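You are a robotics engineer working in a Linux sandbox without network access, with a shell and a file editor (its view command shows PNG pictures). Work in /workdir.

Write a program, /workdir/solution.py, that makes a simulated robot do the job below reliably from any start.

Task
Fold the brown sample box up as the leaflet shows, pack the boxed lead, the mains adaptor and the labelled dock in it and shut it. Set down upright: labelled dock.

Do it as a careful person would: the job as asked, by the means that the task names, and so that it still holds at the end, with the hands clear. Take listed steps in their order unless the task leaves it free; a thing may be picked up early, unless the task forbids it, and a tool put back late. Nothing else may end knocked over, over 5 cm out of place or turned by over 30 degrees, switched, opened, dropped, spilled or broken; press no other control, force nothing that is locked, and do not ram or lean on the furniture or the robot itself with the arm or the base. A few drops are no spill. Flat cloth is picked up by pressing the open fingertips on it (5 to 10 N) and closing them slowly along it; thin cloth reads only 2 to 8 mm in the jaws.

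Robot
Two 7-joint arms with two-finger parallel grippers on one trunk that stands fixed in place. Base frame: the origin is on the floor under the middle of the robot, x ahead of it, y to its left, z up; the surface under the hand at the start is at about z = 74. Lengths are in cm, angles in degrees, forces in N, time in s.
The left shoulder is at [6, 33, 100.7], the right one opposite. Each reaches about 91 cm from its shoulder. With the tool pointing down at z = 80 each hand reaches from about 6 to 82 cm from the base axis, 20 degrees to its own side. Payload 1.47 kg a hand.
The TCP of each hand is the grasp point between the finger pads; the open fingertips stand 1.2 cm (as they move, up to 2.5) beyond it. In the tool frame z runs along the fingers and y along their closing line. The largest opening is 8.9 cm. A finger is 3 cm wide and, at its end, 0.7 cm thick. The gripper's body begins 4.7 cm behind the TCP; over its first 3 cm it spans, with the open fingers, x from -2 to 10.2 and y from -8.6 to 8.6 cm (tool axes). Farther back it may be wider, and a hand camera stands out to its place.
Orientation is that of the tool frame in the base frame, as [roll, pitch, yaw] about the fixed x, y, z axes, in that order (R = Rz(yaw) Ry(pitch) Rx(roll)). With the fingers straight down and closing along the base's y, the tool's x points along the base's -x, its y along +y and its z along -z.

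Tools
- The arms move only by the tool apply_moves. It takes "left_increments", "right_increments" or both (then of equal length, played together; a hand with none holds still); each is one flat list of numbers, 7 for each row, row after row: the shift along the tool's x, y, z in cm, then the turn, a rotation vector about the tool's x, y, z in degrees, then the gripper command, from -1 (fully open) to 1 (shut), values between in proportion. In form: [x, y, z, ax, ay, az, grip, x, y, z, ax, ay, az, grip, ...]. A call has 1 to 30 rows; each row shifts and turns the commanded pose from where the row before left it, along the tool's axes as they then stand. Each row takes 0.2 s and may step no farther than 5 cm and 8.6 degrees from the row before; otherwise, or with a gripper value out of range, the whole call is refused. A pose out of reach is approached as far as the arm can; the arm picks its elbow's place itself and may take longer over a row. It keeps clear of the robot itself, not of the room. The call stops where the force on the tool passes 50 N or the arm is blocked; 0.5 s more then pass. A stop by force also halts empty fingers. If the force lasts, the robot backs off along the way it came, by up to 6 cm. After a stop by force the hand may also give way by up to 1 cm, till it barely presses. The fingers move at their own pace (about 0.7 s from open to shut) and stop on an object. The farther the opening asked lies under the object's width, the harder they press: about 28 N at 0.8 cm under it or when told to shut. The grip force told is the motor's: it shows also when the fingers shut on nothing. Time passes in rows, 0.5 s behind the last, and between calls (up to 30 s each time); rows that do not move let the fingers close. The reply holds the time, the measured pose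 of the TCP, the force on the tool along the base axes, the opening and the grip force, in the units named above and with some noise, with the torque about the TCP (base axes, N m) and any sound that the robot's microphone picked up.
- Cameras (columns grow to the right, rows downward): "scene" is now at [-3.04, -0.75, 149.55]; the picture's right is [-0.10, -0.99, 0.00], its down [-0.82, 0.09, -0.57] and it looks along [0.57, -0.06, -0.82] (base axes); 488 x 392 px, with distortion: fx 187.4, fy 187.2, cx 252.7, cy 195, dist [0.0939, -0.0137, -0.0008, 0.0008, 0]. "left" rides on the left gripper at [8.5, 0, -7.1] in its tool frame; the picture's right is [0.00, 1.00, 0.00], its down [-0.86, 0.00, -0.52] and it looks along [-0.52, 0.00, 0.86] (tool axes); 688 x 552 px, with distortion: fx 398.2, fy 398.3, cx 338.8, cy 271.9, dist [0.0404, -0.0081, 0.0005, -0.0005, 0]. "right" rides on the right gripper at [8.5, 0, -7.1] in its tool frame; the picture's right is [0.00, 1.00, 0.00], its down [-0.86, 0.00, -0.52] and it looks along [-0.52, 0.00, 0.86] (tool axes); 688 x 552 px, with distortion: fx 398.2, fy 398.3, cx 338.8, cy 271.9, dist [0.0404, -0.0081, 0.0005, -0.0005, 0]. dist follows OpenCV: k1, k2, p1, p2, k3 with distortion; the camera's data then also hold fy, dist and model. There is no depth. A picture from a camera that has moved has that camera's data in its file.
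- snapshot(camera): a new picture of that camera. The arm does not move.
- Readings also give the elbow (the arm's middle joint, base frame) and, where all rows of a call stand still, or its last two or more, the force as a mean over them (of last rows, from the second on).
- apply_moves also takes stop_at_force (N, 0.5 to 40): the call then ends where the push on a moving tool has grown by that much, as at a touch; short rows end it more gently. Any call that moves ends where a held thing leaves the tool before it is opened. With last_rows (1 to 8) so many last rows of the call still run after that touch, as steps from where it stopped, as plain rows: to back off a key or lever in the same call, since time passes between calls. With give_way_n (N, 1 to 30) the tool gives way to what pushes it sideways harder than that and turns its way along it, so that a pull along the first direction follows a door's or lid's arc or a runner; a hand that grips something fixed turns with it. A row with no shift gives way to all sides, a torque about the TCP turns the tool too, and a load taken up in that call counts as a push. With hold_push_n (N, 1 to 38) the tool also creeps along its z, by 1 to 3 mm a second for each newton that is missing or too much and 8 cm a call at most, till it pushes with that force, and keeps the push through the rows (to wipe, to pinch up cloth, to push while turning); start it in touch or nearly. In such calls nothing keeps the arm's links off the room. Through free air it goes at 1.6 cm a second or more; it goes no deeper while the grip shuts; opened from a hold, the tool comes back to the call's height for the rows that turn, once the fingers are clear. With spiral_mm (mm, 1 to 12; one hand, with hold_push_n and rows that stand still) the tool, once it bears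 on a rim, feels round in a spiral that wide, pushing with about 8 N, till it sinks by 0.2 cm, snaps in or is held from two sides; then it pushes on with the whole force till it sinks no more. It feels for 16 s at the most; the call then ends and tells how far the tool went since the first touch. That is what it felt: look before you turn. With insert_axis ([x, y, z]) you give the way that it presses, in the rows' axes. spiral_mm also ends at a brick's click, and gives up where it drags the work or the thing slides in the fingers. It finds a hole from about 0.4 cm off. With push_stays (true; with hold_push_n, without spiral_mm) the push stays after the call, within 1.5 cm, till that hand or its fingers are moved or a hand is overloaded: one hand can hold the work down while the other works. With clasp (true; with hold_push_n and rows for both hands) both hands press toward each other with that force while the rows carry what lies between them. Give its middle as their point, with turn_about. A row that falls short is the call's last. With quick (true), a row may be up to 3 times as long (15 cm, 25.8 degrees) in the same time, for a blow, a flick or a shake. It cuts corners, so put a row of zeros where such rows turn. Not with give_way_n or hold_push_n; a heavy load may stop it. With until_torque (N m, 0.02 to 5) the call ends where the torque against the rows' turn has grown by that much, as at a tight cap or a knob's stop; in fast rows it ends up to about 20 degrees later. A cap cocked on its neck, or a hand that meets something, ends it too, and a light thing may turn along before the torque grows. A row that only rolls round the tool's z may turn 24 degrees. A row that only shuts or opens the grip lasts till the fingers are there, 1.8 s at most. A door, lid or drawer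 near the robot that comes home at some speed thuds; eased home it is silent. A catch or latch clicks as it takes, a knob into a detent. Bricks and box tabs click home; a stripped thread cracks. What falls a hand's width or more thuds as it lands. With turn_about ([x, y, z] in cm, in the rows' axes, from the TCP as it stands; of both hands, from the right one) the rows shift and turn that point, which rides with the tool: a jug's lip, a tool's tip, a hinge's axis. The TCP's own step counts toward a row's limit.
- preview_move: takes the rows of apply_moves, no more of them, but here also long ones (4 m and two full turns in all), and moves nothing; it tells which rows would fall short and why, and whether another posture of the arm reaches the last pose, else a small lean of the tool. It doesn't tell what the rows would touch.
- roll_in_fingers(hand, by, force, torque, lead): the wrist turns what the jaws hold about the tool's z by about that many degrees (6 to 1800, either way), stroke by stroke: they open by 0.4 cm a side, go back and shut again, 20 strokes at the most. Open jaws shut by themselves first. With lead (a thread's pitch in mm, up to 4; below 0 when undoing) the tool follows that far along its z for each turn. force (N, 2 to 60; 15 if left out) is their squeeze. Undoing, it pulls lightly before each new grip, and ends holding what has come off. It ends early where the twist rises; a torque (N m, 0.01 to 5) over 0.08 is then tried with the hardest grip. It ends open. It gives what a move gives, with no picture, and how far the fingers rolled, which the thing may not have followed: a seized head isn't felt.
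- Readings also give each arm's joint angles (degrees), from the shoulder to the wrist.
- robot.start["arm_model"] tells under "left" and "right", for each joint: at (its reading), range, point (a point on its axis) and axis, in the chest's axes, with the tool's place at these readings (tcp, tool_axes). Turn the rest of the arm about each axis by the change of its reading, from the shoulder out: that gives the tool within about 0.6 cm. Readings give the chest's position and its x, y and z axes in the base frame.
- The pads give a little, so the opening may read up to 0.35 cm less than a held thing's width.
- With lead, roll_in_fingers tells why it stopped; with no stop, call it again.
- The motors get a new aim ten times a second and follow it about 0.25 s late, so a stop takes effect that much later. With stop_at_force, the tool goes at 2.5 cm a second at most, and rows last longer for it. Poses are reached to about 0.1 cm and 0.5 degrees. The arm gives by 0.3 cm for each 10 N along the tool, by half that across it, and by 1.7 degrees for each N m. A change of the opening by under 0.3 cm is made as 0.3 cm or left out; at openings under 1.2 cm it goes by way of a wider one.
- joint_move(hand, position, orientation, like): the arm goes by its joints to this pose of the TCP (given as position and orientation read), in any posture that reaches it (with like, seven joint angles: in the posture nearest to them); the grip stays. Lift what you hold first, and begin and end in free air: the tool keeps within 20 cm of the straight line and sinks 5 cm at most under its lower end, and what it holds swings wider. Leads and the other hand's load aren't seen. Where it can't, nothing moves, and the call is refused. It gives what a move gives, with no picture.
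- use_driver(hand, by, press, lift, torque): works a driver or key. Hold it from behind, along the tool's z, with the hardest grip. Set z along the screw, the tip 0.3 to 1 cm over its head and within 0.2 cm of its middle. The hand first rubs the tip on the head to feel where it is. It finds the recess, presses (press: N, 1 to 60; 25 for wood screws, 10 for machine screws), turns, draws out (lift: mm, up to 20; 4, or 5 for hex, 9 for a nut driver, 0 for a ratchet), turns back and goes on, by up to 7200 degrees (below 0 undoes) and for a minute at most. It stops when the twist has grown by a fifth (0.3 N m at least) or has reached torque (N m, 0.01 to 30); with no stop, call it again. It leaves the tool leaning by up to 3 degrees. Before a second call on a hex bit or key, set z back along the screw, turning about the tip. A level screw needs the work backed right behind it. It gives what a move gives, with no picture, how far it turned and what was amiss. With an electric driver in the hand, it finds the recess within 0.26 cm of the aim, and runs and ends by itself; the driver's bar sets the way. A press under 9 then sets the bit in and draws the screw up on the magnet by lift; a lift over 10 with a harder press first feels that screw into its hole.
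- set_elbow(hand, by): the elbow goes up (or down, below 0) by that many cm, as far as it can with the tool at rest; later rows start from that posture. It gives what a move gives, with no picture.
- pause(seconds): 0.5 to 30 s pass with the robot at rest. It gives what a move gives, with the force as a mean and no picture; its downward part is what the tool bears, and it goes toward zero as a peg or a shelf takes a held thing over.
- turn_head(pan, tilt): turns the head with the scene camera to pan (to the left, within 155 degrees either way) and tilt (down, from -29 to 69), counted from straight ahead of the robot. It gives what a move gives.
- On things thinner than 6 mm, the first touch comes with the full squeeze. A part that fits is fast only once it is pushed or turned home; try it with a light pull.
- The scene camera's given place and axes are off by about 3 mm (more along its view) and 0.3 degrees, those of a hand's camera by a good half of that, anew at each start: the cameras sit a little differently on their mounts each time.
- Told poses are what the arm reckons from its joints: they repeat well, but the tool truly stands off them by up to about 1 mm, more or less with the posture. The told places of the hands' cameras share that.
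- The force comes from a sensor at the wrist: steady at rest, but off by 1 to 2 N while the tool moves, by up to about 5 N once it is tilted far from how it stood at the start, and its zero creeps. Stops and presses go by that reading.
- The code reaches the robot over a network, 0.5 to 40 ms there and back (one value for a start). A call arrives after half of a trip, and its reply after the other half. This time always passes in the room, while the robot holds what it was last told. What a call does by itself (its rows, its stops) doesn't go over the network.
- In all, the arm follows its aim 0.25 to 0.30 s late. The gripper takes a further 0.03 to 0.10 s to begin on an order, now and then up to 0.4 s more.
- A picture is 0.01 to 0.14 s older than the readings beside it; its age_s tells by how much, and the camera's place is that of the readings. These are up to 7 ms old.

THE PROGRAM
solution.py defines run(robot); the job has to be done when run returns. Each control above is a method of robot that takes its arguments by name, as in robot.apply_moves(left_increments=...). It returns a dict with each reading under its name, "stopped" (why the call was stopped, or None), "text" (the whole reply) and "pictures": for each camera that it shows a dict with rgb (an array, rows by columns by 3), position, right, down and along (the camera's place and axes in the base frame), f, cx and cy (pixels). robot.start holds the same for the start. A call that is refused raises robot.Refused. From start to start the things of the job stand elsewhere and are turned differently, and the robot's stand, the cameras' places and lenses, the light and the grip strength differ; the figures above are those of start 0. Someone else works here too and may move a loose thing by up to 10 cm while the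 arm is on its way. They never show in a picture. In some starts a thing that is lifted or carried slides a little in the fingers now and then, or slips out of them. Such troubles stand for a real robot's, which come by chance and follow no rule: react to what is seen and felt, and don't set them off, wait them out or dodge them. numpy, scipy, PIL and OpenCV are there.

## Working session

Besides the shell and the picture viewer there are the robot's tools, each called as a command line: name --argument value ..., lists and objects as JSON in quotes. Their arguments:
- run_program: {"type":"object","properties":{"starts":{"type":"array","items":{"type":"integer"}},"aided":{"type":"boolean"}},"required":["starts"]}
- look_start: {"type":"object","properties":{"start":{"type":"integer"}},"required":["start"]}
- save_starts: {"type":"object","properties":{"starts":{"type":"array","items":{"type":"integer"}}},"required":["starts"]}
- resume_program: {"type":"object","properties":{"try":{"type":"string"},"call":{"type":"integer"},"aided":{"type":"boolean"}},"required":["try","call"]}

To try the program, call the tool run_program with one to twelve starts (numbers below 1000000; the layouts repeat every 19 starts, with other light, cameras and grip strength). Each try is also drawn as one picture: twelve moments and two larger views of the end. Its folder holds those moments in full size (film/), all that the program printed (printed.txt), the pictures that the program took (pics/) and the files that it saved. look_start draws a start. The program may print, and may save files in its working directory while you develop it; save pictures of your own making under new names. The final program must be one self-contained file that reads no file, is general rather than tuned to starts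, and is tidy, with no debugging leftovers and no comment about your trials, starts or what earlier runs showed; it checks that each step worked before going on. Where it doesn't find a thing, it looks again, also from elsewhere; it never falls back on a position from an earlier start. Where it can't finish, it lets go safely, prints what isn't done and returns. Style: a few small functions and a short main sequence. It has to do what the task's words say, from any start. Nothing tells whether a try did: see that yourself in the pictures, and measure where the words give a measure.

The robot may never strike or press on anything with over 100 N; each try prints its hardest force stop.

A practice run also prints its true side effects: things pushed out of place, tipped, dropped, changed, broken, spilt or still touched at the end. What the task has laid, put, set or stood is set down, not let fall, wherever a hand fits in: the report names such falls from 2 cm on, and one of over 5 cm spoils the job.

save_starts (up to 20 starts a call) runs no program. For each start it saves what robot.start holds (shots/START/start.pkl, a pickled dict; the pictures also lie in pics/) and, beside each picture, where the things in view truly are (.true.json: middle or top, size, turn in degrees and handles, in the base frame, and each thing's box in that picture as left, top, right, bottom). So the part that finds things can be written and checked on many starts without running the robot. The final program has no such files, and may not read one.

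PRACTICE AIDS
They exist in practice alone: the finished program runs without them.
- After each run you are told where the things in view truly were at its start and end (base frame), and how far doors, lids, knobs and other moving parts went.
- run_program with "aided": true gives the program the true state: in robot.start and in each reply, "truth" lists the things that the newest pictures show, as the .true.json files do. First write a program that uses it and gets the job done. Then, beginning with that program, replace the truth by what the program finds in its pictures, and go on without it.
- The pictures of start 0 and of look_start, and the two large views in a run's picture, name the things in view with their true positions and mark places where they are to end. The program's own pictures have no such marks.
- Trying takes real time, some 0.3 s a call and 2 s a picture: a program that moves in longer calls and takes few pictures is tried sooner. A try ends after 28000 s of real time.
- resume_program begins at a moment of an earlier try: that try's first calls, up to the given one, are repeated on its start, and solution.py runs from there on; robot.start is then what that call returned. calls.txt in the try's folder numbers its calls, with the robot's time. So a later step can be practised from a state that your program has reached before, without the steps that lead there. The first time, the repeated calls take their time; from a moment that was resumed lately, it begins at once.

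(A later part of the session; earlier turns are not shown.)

```bash
cd /workdir; cat src/e_steps.py src/f_pack.py; cat dev.py; cat mk.py; cat lg.sh
```

```text
# ---------------------------------------------------------------- folding

def uncover(job):
    """If a cloth lies over one end of the blank, hold the cloth still and draw the blank out from under it."""
    spot = cloth_spot(job.view("scene"), job.state)
    if spot is None:
        return
    end = -1 if job.axis(X)[:2] @ (spot - job.point((0, 0, 0))[:2]) > 0 else 1
    room = min(solid[..., 1].min() for solid in box_solids(job.state)) - job.tray_end - 1
    job.press(job.hand(-end), (np.array([*spot, TABLE + 4.5]), rot(Y, -20) @ down(X), 0.0), 8)
    job.press(job.hand(end), job.finger(10 if end > 0 else -22, 0.8, 25 * end), 12)
    job.drag([job.hand(end)], min(room, 17) * end * job.axis(X), 0, hold_push_n=12)
    job.survey()


def find_box(job):
    """Find the blank, lay it along the table's edge and learn from it how the cameras sit."""
    def action(_):
        job.slide_to("near")
        views = [job.view("scene")]
        for hand, u in zip(PARK, (2, -22) if job.state["yaw"] > 0 else (-14, 14)):
            views += [job.above(hand, u, camera) for camera in (X, job.far * Y, -X)]
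            job.park(hand)
        job.check(*views, free={(camera, i): error for camera in MOUNT_ERROR for i, error in enumerate(MOUNT_ERROR[camera])})
        return True
    job.survey()
    uncover(job)
    job.insist(action)


def bend(job, name, panel, prepare, top, wanted, along=()):
    """Prise a flat panel up and fold it, farther each time, till it rests at the wanted angle."""
    def action(attempt):
        prepare()
        job.look(panel.hand, panel.crease[0])
        if job.state[name] < 10:
            panel.prise()
        panel.fold(top + min(2 * max(wanted + 2 - job.state[name], 0), 8) * (job.state[name] > 45))
        job.look(panel.hand, panel.crease[0])
        return job.state[name] >= wanted - 2 * attempt
    job.shapes = [{name: angle, **{other: -15 * (angle > 70) for other in along}} for angle in (0, 20, 40, 55, 70, 80, 90)]
    job.insist(action, 4)


def fold_sides(job):
    end = job.end("left")
    for s, station in ((-job.far, "near"), (job.far, "work")):
        def prepare():
            job.slide_to(station)
            job.hold("right", -5 * end, 26)
        panel = Panel(job, "left", (3 * end, 11.15 * s), s * Y, 6.35)
        bend(job, ("side", s), panel, prepare, 160, 85, [("ear", e, s) for e in (1, -1)])


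def fold_ear(job, e, s, station):
    """Take an ear between the fingers from above and swing it in."""
    def fork(angle, height, opening):
        """The farther the swing, the more the fingers lean in, or the ear would lever its side wall out."""
        swing = np.clip((angle - 40) / 80, 0, 1)
        up, lean = (np.array([0, *(cs(job.state["side", s] * (1 - swing) + end * swing) * (s, 1))]) for end in (90, 97))
        tip = (8.32 * e, 11.15 * s, HALF) + 4 * rot(up, -e * s * angle) @ (e * X) + height * up
        camera = -s * job.far * rot(lean, -e * s * angle) @ (e * X)
        return job.pose(tip, np.c_[camera, np.cross(camera, lean), -lean], opening)

    def action(_):
        job.slide_to(station, 1.5)
        job.hold("right", -28 if job.state["yaw"] > 0 else 20, 15, -6 * s)
        job.look("left", 5 * e, e * X)
        angle = min(job.state["ear", e, s], 60)
        job.straddle("left", fork(angle, 3.5, 5.5), 5.5)
        job.move("left", fork(angle, 3.5, 0.6), settle=4)
        job.move("left", *[fork(a, 3.5, 0.6) for a in np.linspace(angle, 145, 22)], settle=2)
        job.call("pause", seconds=6)
        job.move("left", *[fork(a, 3.5, 0.6) for a in np.linspace(145, 83, 9)], fork(83, 3.5, 2), fork(83, 11, 2), step=2)
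        job.state["ear", e, s] = 83
        job.look("left", 5 * e, e * X)
        return job.state["ear", e, s] > 60
    job.shapes = [{("ear", e, s): angle} for angle in (83, *range(-50, 40, 8))]
    job.insist(action)


def fold_ears(job):
    for s, station in ((job.far, "work"), (-job.far, "near")):
        for e in (job.end("left"), job.end("right")):
            fold_ear(job, e, s, station)


def roll_inner_wall(job, hand):
    """With one finger outside the front wall, roll the inner wall down with the other."""
    def outside(angle):
        return job.finger(*((8.65, HALF) + 5.1 * cs(angle) + HALF * cs(angle - 90)), 48, 8.8, 4.4)

    def rolled(angle):
        (u, z), lean = (7.9, 6.4) + (4 + (angle - 180) / 33) * cs(angle) + HALF * cs(angle - 90), (245 - angle) / 3.3
        opening = (8.9 - u) / cs(lean)[0]
        return job.finger(8.9, z - opening * cs(lean)[1], lean, opening, opening / 2)

    start = min(job.state["front"], 60) - 12
    job.travel(hand, backed(outside(start), 9))
    job.move(hand, outside(start), step=1.5)
    over = [job.finger(8.95, 5.1, lean, 5.8, 2.9) for lean in (48, 48, 48, 48, 30)]
    job.move(hand, *map(outside, np.linspace(start, 88, 12)), *over, step=0.5, turn=3, settle=1)
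    jammed = job.move(hand, *map(rolled, range(180, 246, 5)), step=0.2, turn=2, settle=1, stop_at_force=18)
    if jammed or job.reading[hand + "_opening"] > 4.8:
        raise Trouble("the inner wall catches on the ears")


def press_tabs(job, hand):
    """Pinch the double wall low down, leaning out a while to lift the tabs over the floor, and press them home with the palm."""
    def slanted(z, opening):
        return job.pose((8.3, 2 * job.far, z), rot(X, 30 * job.far) @ down(job.far * Y), opening)

    stages = ((3.0, 0), (2.5, 4), (2.0, 8), (1.5, 11), (1.2, 5), (0.9, 0))
    pinch = [opened(job.finger(8.85, 0.9, lean, opening, opening / 2), max(opening - 0.9, 0)) for opening, lean in stages]
    job.move(hand, *pinch, step=0.08, turn=1, settle=8)
    job.grip(hand, 0.95)
    job.move(hand, job.finger(8.35, 2.6, 0, 0.95), slanted(2.4, 0.95), step=0.5, turn=4, settle=1)
    job.move(hand, slanted(1.7, 0.95), slanted(1.7, 0.45), step=0.3, settle=3)
    for _ in range(16):
        if job.clicked:
            break
        force, along = job.force(hand), job.axis(Y)
        shift = 0.04 * (force @ along) * along - np.clip((43 - np.linalg.norm(force)) / 45, 0, 0.4) * Z
        job.move(hand, moved(job.aim[hand], shift), step=0.15, settle=2)
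    job.move(hand, slanted(1.7, 0.45), slanted(1.7, 3), settle=3)


def seat_wall_top(job):
    job.pin(job.hand(1), job.finger(7.9, 7.3), 38)
    job.rise(job.hand(1))


def fold_front(job):
    hand = job.hand(1)
    panel = Panel(job, hand, (8.65, 0), X, 12.95)

    def prepare():
        job.slide_to("work", 3)
        job.hold(job.hand(-1), -4, 24)
        job.look(hand, 14)

    def raise_wall(_):
        prepare()
        if job.state["front"] < 5:
            panel.prise()
        panel.sweep(80)
        circle = [job.finger(*((8.6, 6.6) + 5 * cs(angle))) for angle in range(90, 227, 8)]
        job.move(hand, *circle, step=0.4, settle=10, stop_at_force=20)
        reached = np.argmin([np.linalg.norm(pose[0] - job.aim[hand][0]) for pose in circle])
        job.move(hand, *circle[reached::-2], job.finger(14, 13), step=1.5)
        job.look(hand, 14)
        return job.state["front"] > 35 and job.state["top"] + job.state["inner"] > 55

    def roll(attempt):
        if attempt:
            prepare()
        if job.state["front"] < 80:
            roll_inner_wall(job, hand)
        else:
            job.straddle(hand, job.finger(8.95, 2.5, 0, 3.2, 1.6))
        press_tabs(job, hand)
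        job.look(hand, 8)
        return job.state["front"] > 80 and (job.clicked or attempt > 2)

    stages = ((0, 0, 0), (10, 5, 0), (45, 8, 4), (52, 31, 55), (52, 37, 70), (90, 80, 100))
    job.shapes = [dict(zip(("front", "top", "inner"), angles)) for angles in stages]
    job.insist(raise_wall)
    job.clicked = False
    job.insist(roll, 4)
    seat_wall_top(job)
    job.state.update(front=90, top=90, inner=90)


def fold_back(job):
    """Tip the box back by its front wall, so that the table bends the back wall up."""
    def action(_):
        job.take_front_wall()
        tipped = [job.tipped(job.aim["left"], angle) for angle in range(0, 81, 5)]
        job.move("left", *tipped, step=1.5)
        job.call("pause", seconds=4)
        job.move("left", *tipped[::-1], step=1.5, settle=1)
        job.grip("left", 3)
        job.survey()
        return job.state["back"] > 6
    job.shapes = []
    job.postures = [{"base": tipped * angle, "back": angle} for tipped in (0, 1) for angle in (0.1, 6, 12, 18, 25, 33)]
    job.insist(action)


def bend_lid(job):
    """Bend the flap and the wings while the front hand pins the lid."""
    def pin(station, u, lean):
        job.carry_to(station)
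        job.pin(job.hand(1), job.finger(u, 0.8, lean), 25)

    hand = job.hand(-1)
    bend(job, "flap", Panel(job, hand, (-31.26, 0), -X, 5.44), lambda: pin("lid", -23, 40), 102, 52)
    for s, station in ((-job.far, "lid"), (job.far, "pack")):
        bend(job, ("wing", s), Panel(job, hand, (-25.2, 10.7 * s), s * Y, 5.6), lambda: pin(station, -17.5, 25), 158, 87)


# ---------------------------------------------------------------- packing

def hover(job, pose):
    """Bring the right hand to a pose with its elbow kept in, away from whatever stands beside the table."""
    tuck, camera = np.clip(1.5 * (pose[0][0] - 46), -25, 25), np.degrees(np.arctan2(pose[1][1, 0], pose[1][0, 0]))
    job.swing("right", within_reach("right", pose), (tuck, 0, -tuck, 120, 0, 55, -camera))


def sight(job, item):
    """Look for an item with the right hand's camera; if it shows, note where it lies."""
    found, match = fit_item(job.view("right"), {**job.state, **item})
    item.update({key: found[key] for key in ("x", "y", "yaw") if match > 0.55})
    return match > 0.55


def grasp_pose(item, height):
    camera, opening = np.r_[cs((item["yaw"] + 65) % 180 - 65), 0], item["width"] + 2.1
    return np.array([item["x"], item["y"], TABLE + height + reach(item["width"])]), down(camera), opening


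def locate(job, item):
    """Search the tray, the box and the table between them, and end over the item with the jaws square to it."""
    box = job.point((0, 0, 0))[:2]
    for x, y in (job.tray, box - (0, 4), (job.tray + box) / 2, job.tray + (10, 6), job.tray + (-6, 6)):
        job.park("right")
        job.grip("right", OPEN)
        hover(job, (np.array([x, y, TABLE + 28]), rot(Y, -20) @ down(X), OPEN))
        if sight(job, item):
            for _ in range(3):
                place = np.array([item["x"], item["y"]])
                hover(job, grasp_pose(item, 17))
                if not sight(job, item):
                    break
                if np.linalg.norm(place - (item["x"], item["y"])) < 1.5:
                    return
    raise Trouble("it is not to be seen")


def pick(job, item):
    job.move("right", grasp_pose(item, 8))
    if job.move("right", grasp_pose(item, 0.65), step=0.5, stop_at_force=5) and job.aim["right"][0][2] > grasp_pose(item, 1.2)[0][2]:
        raise Trouble("the fingers came down on something")
    job.grip("right", item["width"] - item["squeeze"])
    if not job.holds("right"):
        job.grip("right", 1.5)
    if not job.holds("right"):
        raise Trouble("the fingers missed it")


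def set_down(job, goal):
    """Lower what the right hand holds till it stands, and let go."""
    if not job.move("right", moved(goal, 1.2 * Z), step=0.5, stop_at_force=4, carrying=True):
        job.move("right", moved(goal, -0.6 * Z), step=0.12, stop_at_force=3, carrying=True)
    job.grip("right", job.reading["right_opening"] + 1.4)


def carry(job, goal):
    """Take what the right hand holds over the card to its place; after trouble, take it back."""
    start = job.aim["right"]
    corners = np.vstack([solid.reshape(-1, 3) for solid in box_solids(job.state)])
    lift = (corners[corners[:, 1] < job.state["y"] + 12, 2].max() - TABLE + 1.5) * Z
    try:
        job.move("right", moved(start, lift), moved(goal, lift), step=2, turn=6, settle=1, carrying=True)
        job.confirm()
    except Trouble:
        if job.holds("right"):
            job.move("right", moved(start, lift), step=2, turn=6, carrying=True)
            set_down(job, start)
        raise
    set_down(job, goal)


def pack_item(job, item):
    def action(_):
        job.carry_to("pack", flat=True)
        locate(job, item)
        pick(job, item)
        u, beyond = item["place"]
        goal = job.pose((u, job.far * beyond, 0.6), down(job.end("left") * X), job.aim["right"][2])
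        carry(job, goal)
        job.rise("right", goal[0][2] + 17)
        return sight(job, item) and np.linalg.norm(goal[0][:2] - (item["x"], item["y"])) < 2
    job.insist(action, 5)


def pack(job):
    job.shapes = []
    job.survey()
    for item in ITEMS.values():
        pack_item(job, {**item, "x": job.tray[0], "y": job.tray[1], "yaw": 0.0})


# ---------------------------------------------------------------- shutting

def raise_lid(job):
    """Swing the lid up by its near wing, so that it comes to rest high enough for a finger to get under it."""
    hand, s = job.hand(-1), -job.far
    job.park(job.hand(1))
    job.look(hand, -22)
    flat = job.pose((-22.4, s * (10.7 + 3.4 * cs(job.state["wing", s])[0]), 3.6), rot(Y, -50) @ down(X))
    at = lambda angle, opening: opened(job.tipped(flat, -angle), opening)
    rest = job.state["back"]
    job.straddle(hand, at(rest, 4), 8)
    job.grip(hand, 0)
    job.move(hand, *[at(angle, 0) for angle in np.linspace(rest, 78, 16)], step=1.5)
    job.call("pause", seconds=3)
    job.move(hand, *[at(angle, 0) for angle in np.linspace(78, 32, 11)], step=1.5)
    job.grip(hand, 3)
    job.move(hand, backed(job.aim[hand], 14))


def close_lid(job):
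    """The back hand turns the lid over; the front hand keeps the box from sliding and tucks the flap in."""
    front, back = job.hand(1), job.hand(-1)

    def ahead(u, z):
        return job.pose((u, 0, z), rot(Y, 30) @ down(X), 7, (-1.6, 0, 0))

    def behind(wall, lid, along, lean=55):
        point = (-8.65, HALF) + 6.3 * cs(180 - wall) + along * cs(180 - wall - lid) + HALF * cs(270 - wall - lid)
        return job.finger(*point, -lean, forward=0.6)

    def on_flap(lid, flap, along):
        return ahead(*((-8.65, 6.45) + 16.31 * cs(90 - lid) + along * cs(90 - lid - flap) + HALF * cs(180 - lid - flap)))

    job.travel(front, ahead(13, 5.3))
    job.move(front, ahead(8.9, 5.3), step=1)
    job.travel(back, job.finger(-35, 9, -47, forward=0.6))
    job.move(back, job.finger(-34, 2.7, -47, forward=0.6), job.finger(-29, 2.7, -47, forward=0.6), step=1.5)
    job.move(back, *[behind(wall, 0, 14, 47) for wall in np.linspace(15, 55, 6)],
             *[behind(wall, 0, along) for wall, along in np.linspace((55, 14), (90, 6), 7)], step=1.2, settle=1)
    job.move(back, *[behind(91, lid, 6 + max(lid - 36, 0) / 10) for lid in range(5, 56, 5)], step=0.4, settle=1)
    job.move(front, ahead(12.5, 5.5), ahead(12.5, 15.5), on_flap(60, 35, 4.3), step=2, settle=1)
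    tuck = ((60, 58, 4.3), (61, 70, 4.1), (62, 82, 3.9), (63, 94, 3.7), (65, 105, 3.5), (70, 105, 3.3), (75, 105, 3.1))
    job.play([{front: on_flap(*stage), back: behind(91, stage[0] - 3, 2 + stage[0] / 10)} for stage in tuck], step=0.25, settle=2)
    job.move(front, ahead(12, 9), ahead(12, 5.3), ahead(9, 5.3), step=1.5)
    if job.move(back, *[behind(91, lid, 9.5 + (lid - 72) / 4.5, 55 - (lid - 72) / 1.2) for lid in (78, 83, 87, 89)], step=0.3, stop_at_force=14):
        raise Trouble("the lid catches on something")
    job.move(back, job.aim[back], settle=15, hold_push_n=12, insert_axis=(-job.aim[back][1][2]).tolist())
    job.rise(back)
    job.move(front, ahead(14, 6))
    job.park(back)


def shut(job):
    def action(_):
        if job.state["back"] < 18:
            raise_lid(job)
        job.park(job.hand(-1))
        job.look(job.hand(1), 5)
        if job.state["back"] < 12:
            return False
        close_lid(job)
        job.look(job.hand(1), 5)
        return job.state["lid"] > 84
    job.postures = [{"base": 0, "back": back, "lid": lid, "flap": 87 if lid > 80 else 60} for back, lid in
                    ((90, 91), (90, 75), (88, 58), (75, 45), (60, 30), (45, 20), (33, 0), (25, 0), (18, 0), (12, 0), (5, 0))]
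    job.insist(action, 4)
    seat_wall_top(job)
    job.survey()
    if job.state["lid"] < 80:
        raise Trouble("the lid has sprung open")


STEPS = {"finding the blank": find_box, "folding the sides": fold_sides, "folding the ears": fold_ears,
         "folding the front wall": fold_front, "folding the back wall": fold_back,
         "bending the flap and the wings": bend_lid, "packing": pack, "shutting the lid": shut}


def run(robot):
    job, left_to_do = Job(robot), list(STEPS)
    try:
        for name, step in STEPS.items():
            step(job)
            left_to_do.remove(name)
        print("The box is folded, packed and shut.")
    except Trouble as trouble:
        print(f"Not done: {', '.join(left_to_do)} ({trouble}).")
        with contextlib.suppress(Trouble):
            job.park("left", "right")


# ================================================================ development wrapper (not in the final file)
import os, pickle, sys, time, traceback
np.set_printoptions(precision=1, suppress=True, linewidth=200)
LOG = open("log.txt", "w", buffering=1)
TRUE = {"side": "%s side", "wing": "%s lid wing", "front": "front wall", "top": "wall top", "inner": "inner wall",
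        "back": "back wall", "lid": "lid", "flap": "lid flap"}
def true_name(k):
    lr = lambda s: "right" if s > 0 else "left"
    if isinstance(k, str): return TRUE.get(k)
    if k[0] == "ear": return f"{lr(k[2])} {'front' if k[1] > 0 else 'back'} ear"
    return TRUE[k[0]] % lr(k[1])
def short(k): return k[:2] if isinstance(k, str) else k[0][0] + "".join("+" if x > 0 else "-" for x in k[1:])
def log(*a): print(*a, file=LOG)
def where():
    f, n = sys._getframe(), []
    while f: n.append(f.f_code.co_name); f = f.f_back
    skip = ("play", "move", "insist", "action", "run", "<module>", "<lambda>", "call", "where", "control", "dev_insist", "_run", "dev_fits", "<listcomp>", "dev_main")
    n = n[:n.index("run")] if "run" in n else n
    return "<".join([x for x in n if x not in skip][:3])
class Proxy:
    def __init__(s, robot, n):
        s.robot, s.start, s.Refused, s.n, s.T, s.t = robot, robot.start, robot.Refused, n, {}, 0
        s.note(robot.start)
    def note(s, r):
        t = r.get("truth", []); t = t if isinstance(t, list) else t["things"]
        for x in t: s.T[x["name"].replace("brown sample box ", "")] = x
        s.t = r.get("t", s.t)
    def changes(s):
        out, seen = [], s.__dict__.setdefault("seen", {})
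        for k in PANELS:
            t = s.T.get(true_name(k), {}).get("now")
            if t is not None and abs(t - seen.get(k, 0)) >= 1: seen[k] = t; out.append(f"{short(k)}={t:.0f}")
        for k, t in s.T.items():
            if "now" not in t and "centre" in t:
                p = np.array([*t["centre"], t.get("yaw", 0), t.get("tilt", 0)])
                if k not in seen: seen[k] = p
                if max(abs(p - seen[k]) / (0.4, 0.4, 0.4, 3, 3)) > 1: seen[k] = p; out.append(f"{k.split()[-1]}{p}")
        return "{" + " ".join(out) + "}" if out else ""
    def __getattr__(s, name):
        def control(**k):
            try: r = getattr(s.robot, name)(**k)
            except s.Refused as e:
                log("REFUSED", name, where(), e); raise
            s.n += 1; s.note(r)
            w = where(); hands = [h for h in PARK if h + "_increments" in k or k.get("hand") == h]
            txt = " ".join(f"{h[0]}{np.array(r[h + '_position'])} F{np.array(r.get(h + '_mean force', r[h + '_force']))} w{r[h + '_opening']:.1f}/{r[h + '_finger_force']:.0f}"
                           + (f" q{np.round(r[h + '_joint angles']).astype(int)} e{np.array(r[h + '_elbow'])}" if name != "apply_moves" or w.startswith("travel") else "") for h in hands)
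            odd = [l for l in r.get("text", "").split("\n") if l and not l.startswith(("t:", "left_", "right_", "chest", "head", "stopped", "STOPPED", "stops so far", "truth", "taken")) and "joints allow" not in l]
            log(f"{s.n} {s.t:.0f}s {name[:5]} {k.get('camera', '')} {where()} {txt}", s.changes(), "STOP " + r["stopped"] if r.get("stopped") else "", "!! " + " | ".join(odd)[:300] if odd else "")
            return r
        return control
def compare(job, state):
    T = job.robot.T; b = T.get("brown sample box")
    out = f"({state['x']:.1f},{state['y']:.1f},{state['yaw']:.1f})"
    if b: out += f" err({state['x'] - b['centre'][0]:.1f},{state['y'] - b['centre'][1]:.1f},{wrap(state['yaw'] - b['yaw'] + 90):.1f}) tilt {state['base']:.0f}/{b['tilt']}"
    for k in PANELS:
        if k == "base": continue
        t = T.get(true_name(k), {}).get("now")
        if abs(state[k]) > 0.5 or t and abs(t) > 1.5: out += f" {short(k)}={state[k]:.0f}" + (f"/{t:.0f}" if t is not None else "")
    return out
_fit_box, _refine, _insist, _fit_item, _run = fit_box, refine, Job.insist, fit_item, run
JOB, FITTED = [], []
def refine(*a):
    FITTED.append(_refine(*a)); return FITTED[-1]
def fit_box(views, state, doubts, free=()):
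    before, t0 = dict(state), time.time()
    good = _fit_box(views, state, doubts, free)
    job = JOB[0]
    pickle.dump(dict(before=before, after=state, doubts=doubts, free=free, views=[v.n for v in views], truth=job.robot.T), open(f"fit_{job.robot.n:03d}.pkl", "wb"))
    log("   FIT" if good else "   BADFIT", f"{FITTED[-1]:.0f}cm {time.time() - t0:.1f}s", compare(job, state))
    if free: log("   mounts", np.round(100 * np.array([state[k] for k in dict(free)])).astype(int))
    return good
def fit_item(view, state):
    state, score = _fit_item(view, state)
    name = [k for k in ITEMS if ITEMS[k]["colour"] == state["colour"]][0]; t = JOB[0].robot.T.get(name)
    log("   ITEM", name, f"score {score:.2f} ({state['x']:.1f},{state['y']:.1f},{state['yaw']:.0f})", t and (t["centre"], t["yaw"], t["tilt"]))
    return state, score
_view = Job.view
def dev_view(job, camera):
    v = _view(job, camera); v.n = (job.robot.n, camera); return v
Job.view = dev_view
def checkpoint(job, tag):
    data = {k: v for k, v in vars(job).items() if k not in ("robot", "reading")}
    pickle.dump(data, open(f"cp_{job.robot.n:03d}.pkl", "wb")); log(f"== CP {job.robot.n} {tag}")
def dev_insist(job, action, *a):
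    checkpoint(job, where()); return _insist(job, action, *a)
Job.insist = dev_insist
_print = print
def print(*a, **k):
    _print(*a, **k)
    if "file" not in k: _print("## ", *a, file=LOG)
    if a and a[0] == "Not yet:":
        FAILS.append(1)
        if len(FAILS) >= MAXFAIL: raise RuntimeError("too many")
FAILS, MAXFAIL = [], 7
def run(robot):
    log(os.getcwd(), sys.argv, [k for k in robot.start if "left" not in k and "right" not in k])
    job = Job(Proxy(robot, RESUME_CALL)); JOB.append(job)
    if RESUME: vars(job).update(pickle.loads(RESUME))
    try:
        for step in PLAN():
            checkpoint(job, "STEP " + step.__name__); step(job)
        print("DONE")
    except Trouble as trouble:
        print("TROUBLE", trouble); log(traceback.format_exc()[-900:])
    except Exception:
        print(traceback.format_exc()[-300:]); log(traceback.format_exc()[-1500:])
    checkpoint(job, "END")
    for c in ("scene",): job.view(c)
    print(f"t={job.robot.t:.0f} calls={job.robot.n}", compare(job, job.state))
"""mk.py final | mk.py PLAN_EXPR [run_dir call]  -> solution.py"""
import sys,glob
src=''.join(open(f).read() for f in sorted(glob.glob('src/*.py')))
if sys.argv[1]!='final':
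    call,data=0,None
    if len(sys.argv)>2:
        call=int(sys.argv[3]); data=open(glob.glob(f'runs/{sys.argv[2]}*/cp_{call:03d}.pkl')[0],'rb').read()
    plan=sys.argv[1]
    if ':' in plan and 'lambda' not in plan: plan=f'list(STEPS.values())[{plan}]'
    extra=open('extra.py').read() if glob.glob('extra.py') else ''
    src+=open('dev.py').read()+extra+f'\nRESUME_CALL, RESUME = {call}, {data!r}\nPLAN = lambda: {plan}\n'
compile(src,'solution.py','exec'); open('solution.py','w').write(src)
#!/bin/bash
# lg.sh run from to
awk -v a=$2 -v b=$3 '{n=$1+0; if ($1 ~ /^[0-9]+$/) cur=n; if (cur>=a && cur<=b) print}' runs/$1*/log.txt | sed -e 's/  */ /g; s/\[ /[/g; s/ \]/]/g; s/apply //' | cut -c1-${4:-230}
```

```bash
cd /workdir; grep -n "== CP\|##" runs/054_start4/log.txt | head -30; echo; grep -n "== CP\|##" runs/054_start16/log.txt | tail -20
```

```text
2:== CP 0 STEP find_box
9:== CP 5 find_box
45:== CP 36 STEP fold_sides
46:== CP 36 bend<fold_sides
78:== CP 65 bend<fold_sides
100:##  Not yet: something is in the fingers' way
120:##  Not yet: something is in the fingers' way
140:##  Not yet: something is in the fingers' way
160:##  Not yet: something is in the fingers' way
161:##  TROUBLE something is in the fingers' way
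184:== CP 135 END
186:##  t=286 calls=136 (49.5,25.6,90.6) err(0.0,0.1,-0.4) tilt 0/0 s+=90/90 e++=-29/-28 e-+=-7/-28

79:== CP 66 bend<fold_sides
130:== CP 112 STEP fold_ears
131:== CP 112 fold_ear<fold_ears
151:== CP 129 fold_ear<fold_ears
171:== CP 146 fold_ear<fold_ears
192:== CP 164 fold_ear<fold_ears
213:== CP 182 STEP fold_front
214:== CP 182 fold_front
248:== CP 213 fold_front
279:== CP 242 STEP fold_back
280:== CP 242 fold_back
302:== CP 261 STEP bend_lid
303:== CP 261 bend<bend_lid
354:##  Not yet: it does not stay as it should
376:##  Not yet: something is in the fingers' way
427:##  Not yet: it does not stay as it should
449:##  Not yet: something is in the fingers' way
450:##  TROUBLE something is in the fingers' way
473:== CP 391 END
475:##  t=896 calls=392 (48.8,27.8,89.9) err(-0.0,0.9,-0.1) tilt 26/26 fr=89/90 to=90/86 in=90/93 ba=26/26 s+=90/89 e++=85/90 e-+=86/84 s-=90/89 e+-=86/90 e--=85/85
```

```bash
cd /workdir; ./lg.sh 054_start4 65 92 260; echo; ./lg.sh 054_start16 242 335 240
```

```text
65 132s snaps scene view<dev_view<look 
 FIT 224cm 0.1s (48.6,24.3,90.6) err(-0.0,-0.1,-0.4) tilt 0/0 s+=90/90 e++=-27/-28 e-+=-13/-28
== CP 65 bend<fold_sides
66 135s joint swing<park<pin l[40. 58.1 102.] F[-0.4 0.3 0.3] w0.0/23 q[-36 -10 -1 119 0 71 -36] e[5.8 33. 130.5] 
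67 137s rise<travel<press r[48. 19.3 89.9] F[0. 0. 0.2] w0.0/23 
68 139s travel<press<pin r[48.6 19.5 84.6] F[-0.4 0. 0.4] w0.0/23 q[39 36 10 96 31 30 111] e[21.9 -18.9 121.5] 
69 142s press<pin<hold r[48.6 19.4 77.6] F[-0.7 0.5 0.1] w0.0/22 
70 144s press<pin<hold r[48.8 19.6 77.2] F[-5.6 -6.8 18.7] w0.0/22 {box[48.7 24.5 74.1 -179. 0.]} 
71 148s travel<above<look l[48.4 27.2 100.4] F[-0.5 0.2 0.4] w0.0/23 q[-28 -11 34 121 6 69 92] e[6.2 29.8 130.3] 
72 148s snaps left view<dev_view<above 
73 148s snaps scene view<dev_view<look 
 FIT 229cm 0.3s (48.7,24.5,90.5) err(0.0,-0.1,-0.5) tilt 0/0 s+=90/90 e++=-29/-28 e-+=-10/-28
74 151s travel<prise<bend l[67.7 27.4 83.9] F[-0.4 0. 0.2] w0.0/22 q[-19 41 32 87 -24 59 104] e[28.2 37.6 120.] 
75 154s prise<bend<fold_sides l[67.7 27.4 79.] F[-0.9 0.1 0.1] w0.0/23 {leaflet[77.8 12.1 87.3 -91. 0.]} STOP stopped in row 12 (left hand): the force on the tool changed by as much as was asked; the commanded pose now lies on the row's line, as far along as t
76 156s rise<park<survey l[67.7 27.5 92.1] F[-0.6 0.3 0.2] w0.0/23 
77 158s rise<park<survey r[48.6 19.5 90.] F[-0.3 0.1 0.2] w0.0/22 
78 159s rise<park<survey l[67.8 27.5 98.] F[-0.7 0.3 0.4] w0.0/22 
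79 162s joint swing<park<survey l[40. 58.1 102.] F[-0.3 0.1 0.3] w0.0/23 q[-38 -11 1 120 0 71 -37] e[5.8 32.7 130.5] 
80 164s rise<park<survey r[48.7 19.5 98.] F[-0.5 0.2 -0.2] w0.0/23 
81 167s joint swing<park<survey r[54. -31.1 102.] F[-0.3 0.1 -0.2] w0.0/22 q[9 0 -6 108 0 72 2] e[11.5 -32.8 130.] 
82 168s turn_ survey<bend<fold_sides 
83 168s snaps scene view<dev_view<survey 
 FIT 154cm 0.2s (48.8,24.7,90.5) err(0.1,0.1,-0.5) tilt 0/0 s+=90/90 e++=-29/-28 e-+=-10/-28
84 171s bend<fold_sides l[40.1 58. 102.] F[-0.6 0.3 0.1] w8.9/0 r[54. -31. 102.] F[-0.4 0.1 -0.2] w8.9/0 
## Not yet: something is in the fingers' way
85 175s travel<press<pin r[48.7 19.8 84.6] F[-0.6 0.2 0.] w0.0/23 q[34 37 16 96 25 29 115] e[23.1 -19.7 121.1] 
86 178s press<pin<hold r[48.8 19.9 77.6] F[-0.5 0.2 0.] w0.0/22 
87 181s press<pin<hold r[48.9 20.1 77.2] F[-6. -6.3 18.9] w0.0/23 
88 184s travel<above<look l[48.7 27.6 100.4] F[-0.7 0.3 0.7] w0.0/21 q[-30 -10 35 120 7 69 92] e[6.6 29.8 130.3] 
89 184s snaps left view<dev_view<above 
90 184s snaps scene view<dev_view<look 
 FIT 228cm 0.2s (48.9,24.8,90.5) err(0.0,-0.0,-0.5) tilt 0/0 s+=90/90 e++=-29/-28 e-+=-9/-28
91 187s travel<prise<bend l[68. 27.9 83.8] F[-0.5 0.2 0.2] w0.0/20 q[-18 41 30 86 -22 59 103] e[28.4 37.5 119.8] 
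92 190s prise<bend<fold_sides l[68. 27.9 78.] F[0. -0.4 -0.1] w0.0/21 {leaflet[78.3 12.1 87.3 -91. 0.]} STOP stopped in row 14 (left hand): the force on the tool changed by as much as was asked; the commanded pose now lies on the row's line, as far along as th

242 569s rise<seat_wall_top<fold_front l[52.7 34.9 90.] F[-0.3 0.9 -0.2] w0.0/22 
== CP 242 STEP fold_back
== CP 242 fold_back
243 570s rise<travel<above l[52.7 34.9 92.] F[-0.4 0.8 -0.3] w0.0/22 
244 573s travel<above<look l[52.8 32. 100.4] F[-0.5 0.7 -0.1] w0.0/22 q[-12 -1 13 112 1 69 93] e[10.6 32.8 130.1] 
245 573s snaps left view<dev_view<above 
246 573s snaps scene view<dev_view<look 
 FIT 283cm 0.4s (53.0,27.0,92.1) err(-0.0,0.1,0.1) tilt 0/0 fr=90/90 to=90/91 in=90/89 s+=90/89 e++=86/90 e-+=85/85 s-=90/89 e+-=86/90 e--=86/85
247 578s travel<straddle<take_front_wall l[52.7 35.2 85.4] F[-0.1 0.6 0.] w3.5/0 q[-11 9 9 126 -2 45 1] e[15.6 34.1 128.9] 
248 581s straddle<take_front_wall<fold_back l[52.7 35.2 78.8] F[-0.7 0.6 -0.3] w3.5/0 
249 583s grip<take_front_wall<fold_back l[52.7 35.2 78.8] F[-0.7 0.7 -0.3] w0.9/18 {in=90} 
250 584s take_front_wall<fold_back l[52.7 35.2 78.8] F[-0.7 0.9 -0.3] w0.9/18 
251 591s fold_back l[53.4 18.7 91.8] F[-1.6 0.7 1.7] w0.9/18 {ba=70 e-+=88 e+-=90 e--=88 box[53.2 20.5 82.4 -178. 71.]} 
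252 592s fold_back l[53.4 16.5 91.7] F[-1.2 1.3 2.1] w0.9/18 {ba=78 box[53.2 19.5 82.7 -178. 78.]} 
253 597s pause fold_back 
254 604s fold_back l[52.7 34.5 81.1] F[-0.5 1.1 0.] w0.9/18 {in=91 ba=27 e-+=84 e--=85 box[53. 26.8 75.3 -178. 7.]} 
255 606s fold_back l[52.6 35.2 78.9] F[-0.7 0.4 -0.3] w0.9/18 {to=90 box[52.9 26.9 74.2 -178. 0.]} 
256 607s grip<fold_back l[52.7 35.3 79.] F[-0.3 0.7 -0.4] w3.0/0 {to=88} 
257 609s rise<park<survey l[52.7 35.3 92.] F[-0.4 0.9 -0.5] w3.0/0 
258 610s rise<park<survey l[52.7 35.3 97.9] F[-0.1 0.5 -0.3] w3.0/0 
259 612s joint swing<park<survey l[39.9 58. 102.] F[-0.3 0.5 -0.5] w3.0/0 q[-35 -11 -2 120 0 71 -36] e[5.6 32.9 130.5] {li=-1} 
260 613s turn_ survey<fold_back 
261 613s snaps scene view<dev_view<survey 
 FIT 149cm 0.3s (53.0,27.0,92.3) err(-0.0,0.1,0.3) tilt 0/0 fr=89/90 to=90/88 in=90/91 ba=26/27 s+=90/89 e++=86/90 e-+=85/84 s-=91/89 e+-=86/90 e--=86/85
== CP 261 STEP bend_lid
== CP 261 bend<bend_lid
262 618s travel<above<look l[52.7 31.8 100.5] F[-0.4 0.8 -0.4] w0.0/23 q[-25 -2 26 112 1 69 93] e[10.4 32.5 130.1] 
263 618s snaps left view<dev_view<above 
264 618s snaps scene view<dev_view<look 
 FIT 258cm 0.4s (53.0,27.1,92.1) err(-0.0,0.2,0.1) tilt 0/0 fr=90/90 to=90/88 in=90/91 ba=26/27 s+=89/89 e++=86/90 e-+=85/84 s-=90/89 e+-=86/90 e--=86/85
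265 623s travel<straddle<take_front_wall l[52.6 35.2 85.5] F[-0.3 0.8 -0.3] w3.5/0 q[-22 9 20 127 -4 45 3] e[15.4 34.9 128.9] 
266 626s straddle<take_front_wall<carry_to l[52.6 35.2 78.9] F[-0.7 0.7 -0.1] w3.5/0 
267 628s grip<take_front_wall<carry_to l[52.6 35.2 79.] F[-0.5 1. 0.1] w0.9/20 {in=92} 
268 629s take_front_wall<carry_to<pin l[52.6 35.2 79.] F[-0.4 1. 0.1] w0.9/20 
269 631s drag<carry_to<pin l[48.8 33.8 79.] F[0. 0.8 -0.1] w0.9/20 {box[48.9 25.4 74.2 180. 0.]} 
270 633s grip<carry_to<pin l[48.8 33.7 79.] F[-0.5 0.7 -0.3] w3.0/0 {to=87} 
271 635s rise<park<survey l[48.8 33.7 92.] F[-0.5 0.5 -0.4] w3.0/0 
272 636s rise<park<survey l[48.8 33.7 98.] F[-0.6 0.8 -0.3] w3.0/0 
273 638s joint swing<park<survey l[40.1 57.9 102.] F[-0.7 0.7 -0.4] w3.0/0 q[-38 -11 2 120 0 71 -37] e[5.9 32.7 130.5] 
274 639s turn_ survey<carry_to<pin 
275 639s snaps scene view<dev_view<survey 
 FIT 167cm 0.2s (48.8,25.5,89.9) err(-0.1,0.1,-0.1) tilt 0/0 fr=88/90 to=90/87 in=90/92 ba=26/27 s+=89/89 e++=86/90 e-+=85/84 s-=90/89 e+-=86/90 e--=86/85
276 646s travel<press<pin l[49.1 4.2 83.7] F[-0.7 0.4 0.1] w0.0/20 q[-3 17 28 128 59 34 -27] e[19.2 31.2 127.3] 
277 650s press<pin<pin l[49. 4.2 76.8] F[-0.7 0.5 -0.1] w0.0/20 {box[48.9 24.5 77.9 180. 26.]} 
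278 652s press<pin<pin l[49. 4.3 76.3] F[-8.1 5.2 20.5] w0.0/20 {li=0} 
279 655s travel<above<look r[48.8 -5.7 100.4] F[-0.4 0. 0.5] w0.0/22 q[22 6 12 104 -2 70 124] e[13.2 -29. 129.3] 
280 655s snaps right view<dev_view<above 
281 655s snaps scene view<dev_view<look 
 FIT 259cm 0.5s (48.9,25.3,89.7) err(-0.0,0.8,-0.3) tilt 26/27 fr=88/90 to=90/87 in=90/92 ba=26/27 s+=90/89 e++=85/90 e-+=85/84 s-=89/89 e+-=86/90 e--=86/85
282 660s travel<prise<bend r[48.7 -13. 83.9] F[-0.7 -0.1 0.] w0.0/23 q[16 11 10 127 -3 42 33] e[16. -29.3 128.5] 
283 663s prise<bend<bend_lid r[48.8 -13. 76.9] F[-0.7 -0.1 0.2] w0.0/22 
284 664s prise<bend<bend_lid r[48.8 -13. 76.9] F[-0.7 -0.1 0.2] w0.0/23 
285 666s prise<bend<bend_lid r[48.7 -13. 76.8] F[-2.1 -0.9 5.8] w0.0/22 
286 667s prise<bend<bend_lid r[48.8 -13. 76.8] F[-1.4 -0.6 4.5] w0.0/23 
287 670s prise<bend<bend_lid r[48.8 -12.2 76.8] F[0.1 -2.1 3.3] w0.0/23 {lead[50.2 -19.8 75.4 -20. 0.] adaptor[47.1 -27.4 75.7 -25. 0.] dock[43.9 -35.3 76.8 -18. 0.] tray[47.1 -27.4 74.6 -22. 0.]} 
288 672s prise<bend<bend_lid r[48.8 -11.6 76.8] F[-1.2 -2.8 5.5] w0.0/23 {lead[50.2 -19.2 75.4 -20. 0.] adaptor[47.1 -26.9 75.7 -25. 0.] dock[44. -34.8 76.8 -18. 0.] tray[47.1 -26.9 74.6 -22. 0.]} 
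289 674s prise<bend<bend_lid r[48.8 -11.1 76.8] F[-0.6 -2.7 5.1] w0.0/23 {adaptor[47.2 -26.4 75.7 -25. 0.] dock[44.1 -34.3 76.8 -18. 0.] tray[47.2 -26.4 74.6 -22. 0.]} 
290 676s prise<bend<bend_lid r[48.7 -10.5 76.7] F[0.7 -0.7 2.2] w0.0/22 {lead[50.2 -18.3 75.4 -19. 0.] adaptor[47.2 -25.9 75.7 -24. 0.]} 
291 678s prise<bend<bend_lid r[48.6 -9.9 76.7] F[-1. -1.8 4.4] w0.0/22 
292 680s prise<bend<bend_lid r[48.7 -9.3 76.7] F[-0.3 -2.3 3.6] w0.0/22 
293 682s prise<bend<bend_lid r[48.7 -8.8 76.7] F[-0.2 -2.5 4.5] w0.0/22 
294 684s prise<bend<bend_lid r[48.6 -8.2 76.7] F[-0.2 -1.7 2.8] w0.0/22 
295 685s prise<bend<bend_lid r[49. -8.2 77.] F[-0.6 0.1 0.] w0.0/23 
296 686s prise<bend<bend_lid r[49.2 -8.1 77.] F[-0.3 0.1 0.] w0.0/23 
297 690s prise<bend<bend_lid r[49.2 -6. 80.8] F[-0.4 -0.2 0.1] w0.0/22 
298 691s prise<bend<bend_lid r[49.2 -10. 80.8] F[-0.3 0.2 -0.1] w0.0/23 
299 693s rise<travel<sweep r[49.2 -10. 92.] F[-0.4 -0.1 -0.1] w0.0/23 
300 695s travel<sweep<fold r[48.6 -12.9 77.6] F[-0.8 -0.2 0.1] w0.0/23 q[15 19 10 128 -6 33 30] e[19.8 -28.4 126.7] 
301 700s sweep<fold<bend r[48.7 -5.7 81.3] F[-0.7 -0.4 0.] w0.0/23 
302 705s pause fold<bend<bend_lid 
303 708s fold<bend<bend_lid r[48.7 -8.6 87.4] F[-0.6 -0.4 0.] w0.0/23 
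304 709s rise<travel<above r[48.8 -8.5 92.] F[-0.5 -0.2 -0.1] w0.0/23 
305 712s travel<above<look r[48.8 -6. 100.4] F[-0.5 -0.1 0.2] w0.0/23 q[23 6 10 104 -1 70 124] e[13.1 -29. 129.3] 
306 712s snaps right view<dev_view<above 
307 712s snaps scene view<dev_view<look 
 FIT 234cm 0.5s (48.9,25.3,89.7) err(0.0,0.9,-0.3) tilt 26/27 fr=88/90 to=90/87 in=90/92 ba=26/27 s+=90/89 e++=85/90 e-+=85/84 s-=90/89 e+-=86/90 e--=86/85
## Not yet: it does not stay as it should
308 716s joint swing<park<pin r[54. -31. 102.] F[-0.6 0. -0.1] w0.0/23 q[4 0 -2 108 0 72 2] e[11.5 -32.8 130.] 
309 718s rise<travel<press l[49.1 4.1 91.] F[-0.3 0.5 0.] w0.0/20 
310 720s travel<press<pin l[48.7 3.9 83.6] F[-0.6 0.3 0.2] w0.0/20 q[-4 17 30 128 58 34 -26] e[19.2 31.3 127.3] 
311 723s press<pin<pin l[48.8 3.9 76.7] F[-0.5 0.5 0.2] w0.0/20 
312 725s press<pin<pin l[48.8 3.9 76.3] F[-8.1 5.4 21.2] w0.0/20 
313 729s travel<above<look r[48.8 -5.9 100.4] F[-0.6 -0.1 0.2] w0.0/23 q[20 6 13 104 -2 70 124] e[13.3 -29. 129.3] 
314 729s snaps right view<dev_view<above 
315 729s snaps scene view<dev_view<look 
 FIT 237cm 0.3s (48.9,25.3,89.7) err(0.0,0.8,-0.3) tilt 26/26 fr=89/90 to=90/87 in=90/92 ba=26/26 s+=90/89 e++=85/90 e-+=85/84 s-=90/89 e+-=86/90 e--=86/85
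316 734s travel<prise<bend r[48.8 -13. 83.9] F[-0.5 -0.1 -0.1] w0.0/23 q[15 11 10 126 -3 43 32] e[16.1 -29.3 128.5] 
317 737s prise<bend<bend_lid r[48.8 -13.1 77.6] F[-0.9 -0.4 0.9] w0.0/23 STOP stopped in row 14 (right hand): the force on the tool changed by as much as was asked; the commanded pose now lies on the row's line, as far along as the tool got
318 739s rise<park<survey l[48.9 3.9 90.9] F[-0.5 0.7 0.] w0.0/20 
319 742s rise<park<survey r[48.8 -13. 92.] F[-0.6 -0.1 0.] w0.0/22 
320 744s rise<park<survey l[48.8 3.9 98.] F[-0.5 0.3 0.1] w0.0/20 
321 746s joint swing<park<survey l[39.9 58. 102.] F[-0.3 0.7 -0.3] w0.0/20 q[-32 -11 -4 120 -1 71 -36] e[5.5 33.1 130.5] 
322 747s rise<park<survey r[48.8 -13.1 97.9] F[-0.4 -0.1 0.2] w0.0/23 
323 748s joint swing<park<survey r[54. -31.1 102.] F[-0.4 -0.1 0.2] w0.0/22 q[3 0 -1 108 0 72 2] e[11.4 -32.8 130.] 
324 750s turn_ survey<bend<bend_lid 
325 750s snaps scene view<dev_view<survey 
 FIT 142cm 0.1s (48.9,25.4,89.8) err(-0.0,0.9,-0.2) tilt 25/26 fr=89/90 to=90/87 in=90/92 ba=25/26 s+=90/89 e++=85/90 e-+=85/84 s-=90/89 e+-=86/90 e--=86/85
326 753s bend<bend_lid l[40.1 58. 102.] F[-0.3 0.8 -0.4] w8.9/0 r[54. -31. 102.] F[-0.4 -0. 0.2] w8.9/0 
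## Not yet: something is in the fingers' way
327 757s travel<above<look l[48.9 30.3 100.5] F[-0.1 0.7 -0.2] w0.0/20 q[-29 -10 30 120 6 69 89] e[6.6 30.3 130.3] 
328 757s snaps left view<dev_view<above 
329 757s snaps scene view<dev_view<look 
 FIT 262cm 0.4s (48.9,25.5,89.8) err(-0.0,1.0,-0.2) tilt 26/26 fr=89/90 to=90/87 in=90/92 ba=26/26 s+=90/89 e++=86/90 e-+=85/84 s-=90/89 e+-=86/90 e--=86/85
330 761s travel<straddle<take_front_wall l[48.9 27.1 91.7] F[-0.4 1. 0.1] w3.5/0 q[-16 3 37 124 -29 66 35] e[12.5 31.7 129.7] 
331 764s straddle<take_front_wall<carry_to l[49. 30. 85.9] F[-0.2 0.7 -0.2] w3.5/0 
332 766s grip<take_front_wall<carry_to l[49. 30. 85.9] F[-0.3 0.8 0.] w0.9/20 {in=93} 
333 768s take_front_wall<carry_to<pin l[49. 33.8 79.] F[-0.3 0.8 0.] w0.9/20 {li=-1 box[48.8 25.4 74.2 179. 0.]} 
334 770s drag<carry_to<pin l[48.9 36.1 78.9] F[-0.5 1.2 0.] w0.9/20 {box[48.8 27.8 74.2 180. 0.]} 
335 772s grip<carry_to<pin l[48.9 36. 79.] F[-0.4 0.8 -0.1] w3.0/0 {to=86} 
```

```bash
cd /workdir; ls runs/054_start4 | head -30; ls runs/054_start4/pics | tail -30 | tr '\n' ' '
```

```text
calls.txt
cp_000.pkl
cp_005.pkl
cp_036.pkl
cp_065.pkl
cp_135.pkl
film
film.png
fit_004.pkl
fit_012.pkl
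fit_021.pkl
fit_036.pkl
fit_042.pkl
fit_065.pkl
fit_073.pkl
fit_083.pkl
fit_090.pkl
fit_100.pkl
fit_107.pkl
fit_117.pkl
fit_124.pkl
fit_134.pkl
log.txt
pics
printed.txt
solution.py
081_left.json 081_left.png 082_scene.json 082_scene.png 090_left.json 090_left.png 091_scene.json 091_scene.png 103_scene.json 103_scene.png 110_left.json 110_left.png 111_scene.json 111_scene.png 123_scene.json 123_scene.png 130_left.json 130_left.png 131_scene.json 131_scene.png 142_scene.json 142_scene.png 149_left.json 149_left.png 150_scene.json 150_scene.png 161_scene.json 161_scene.png 163_scene.json 163_scene.png 
```

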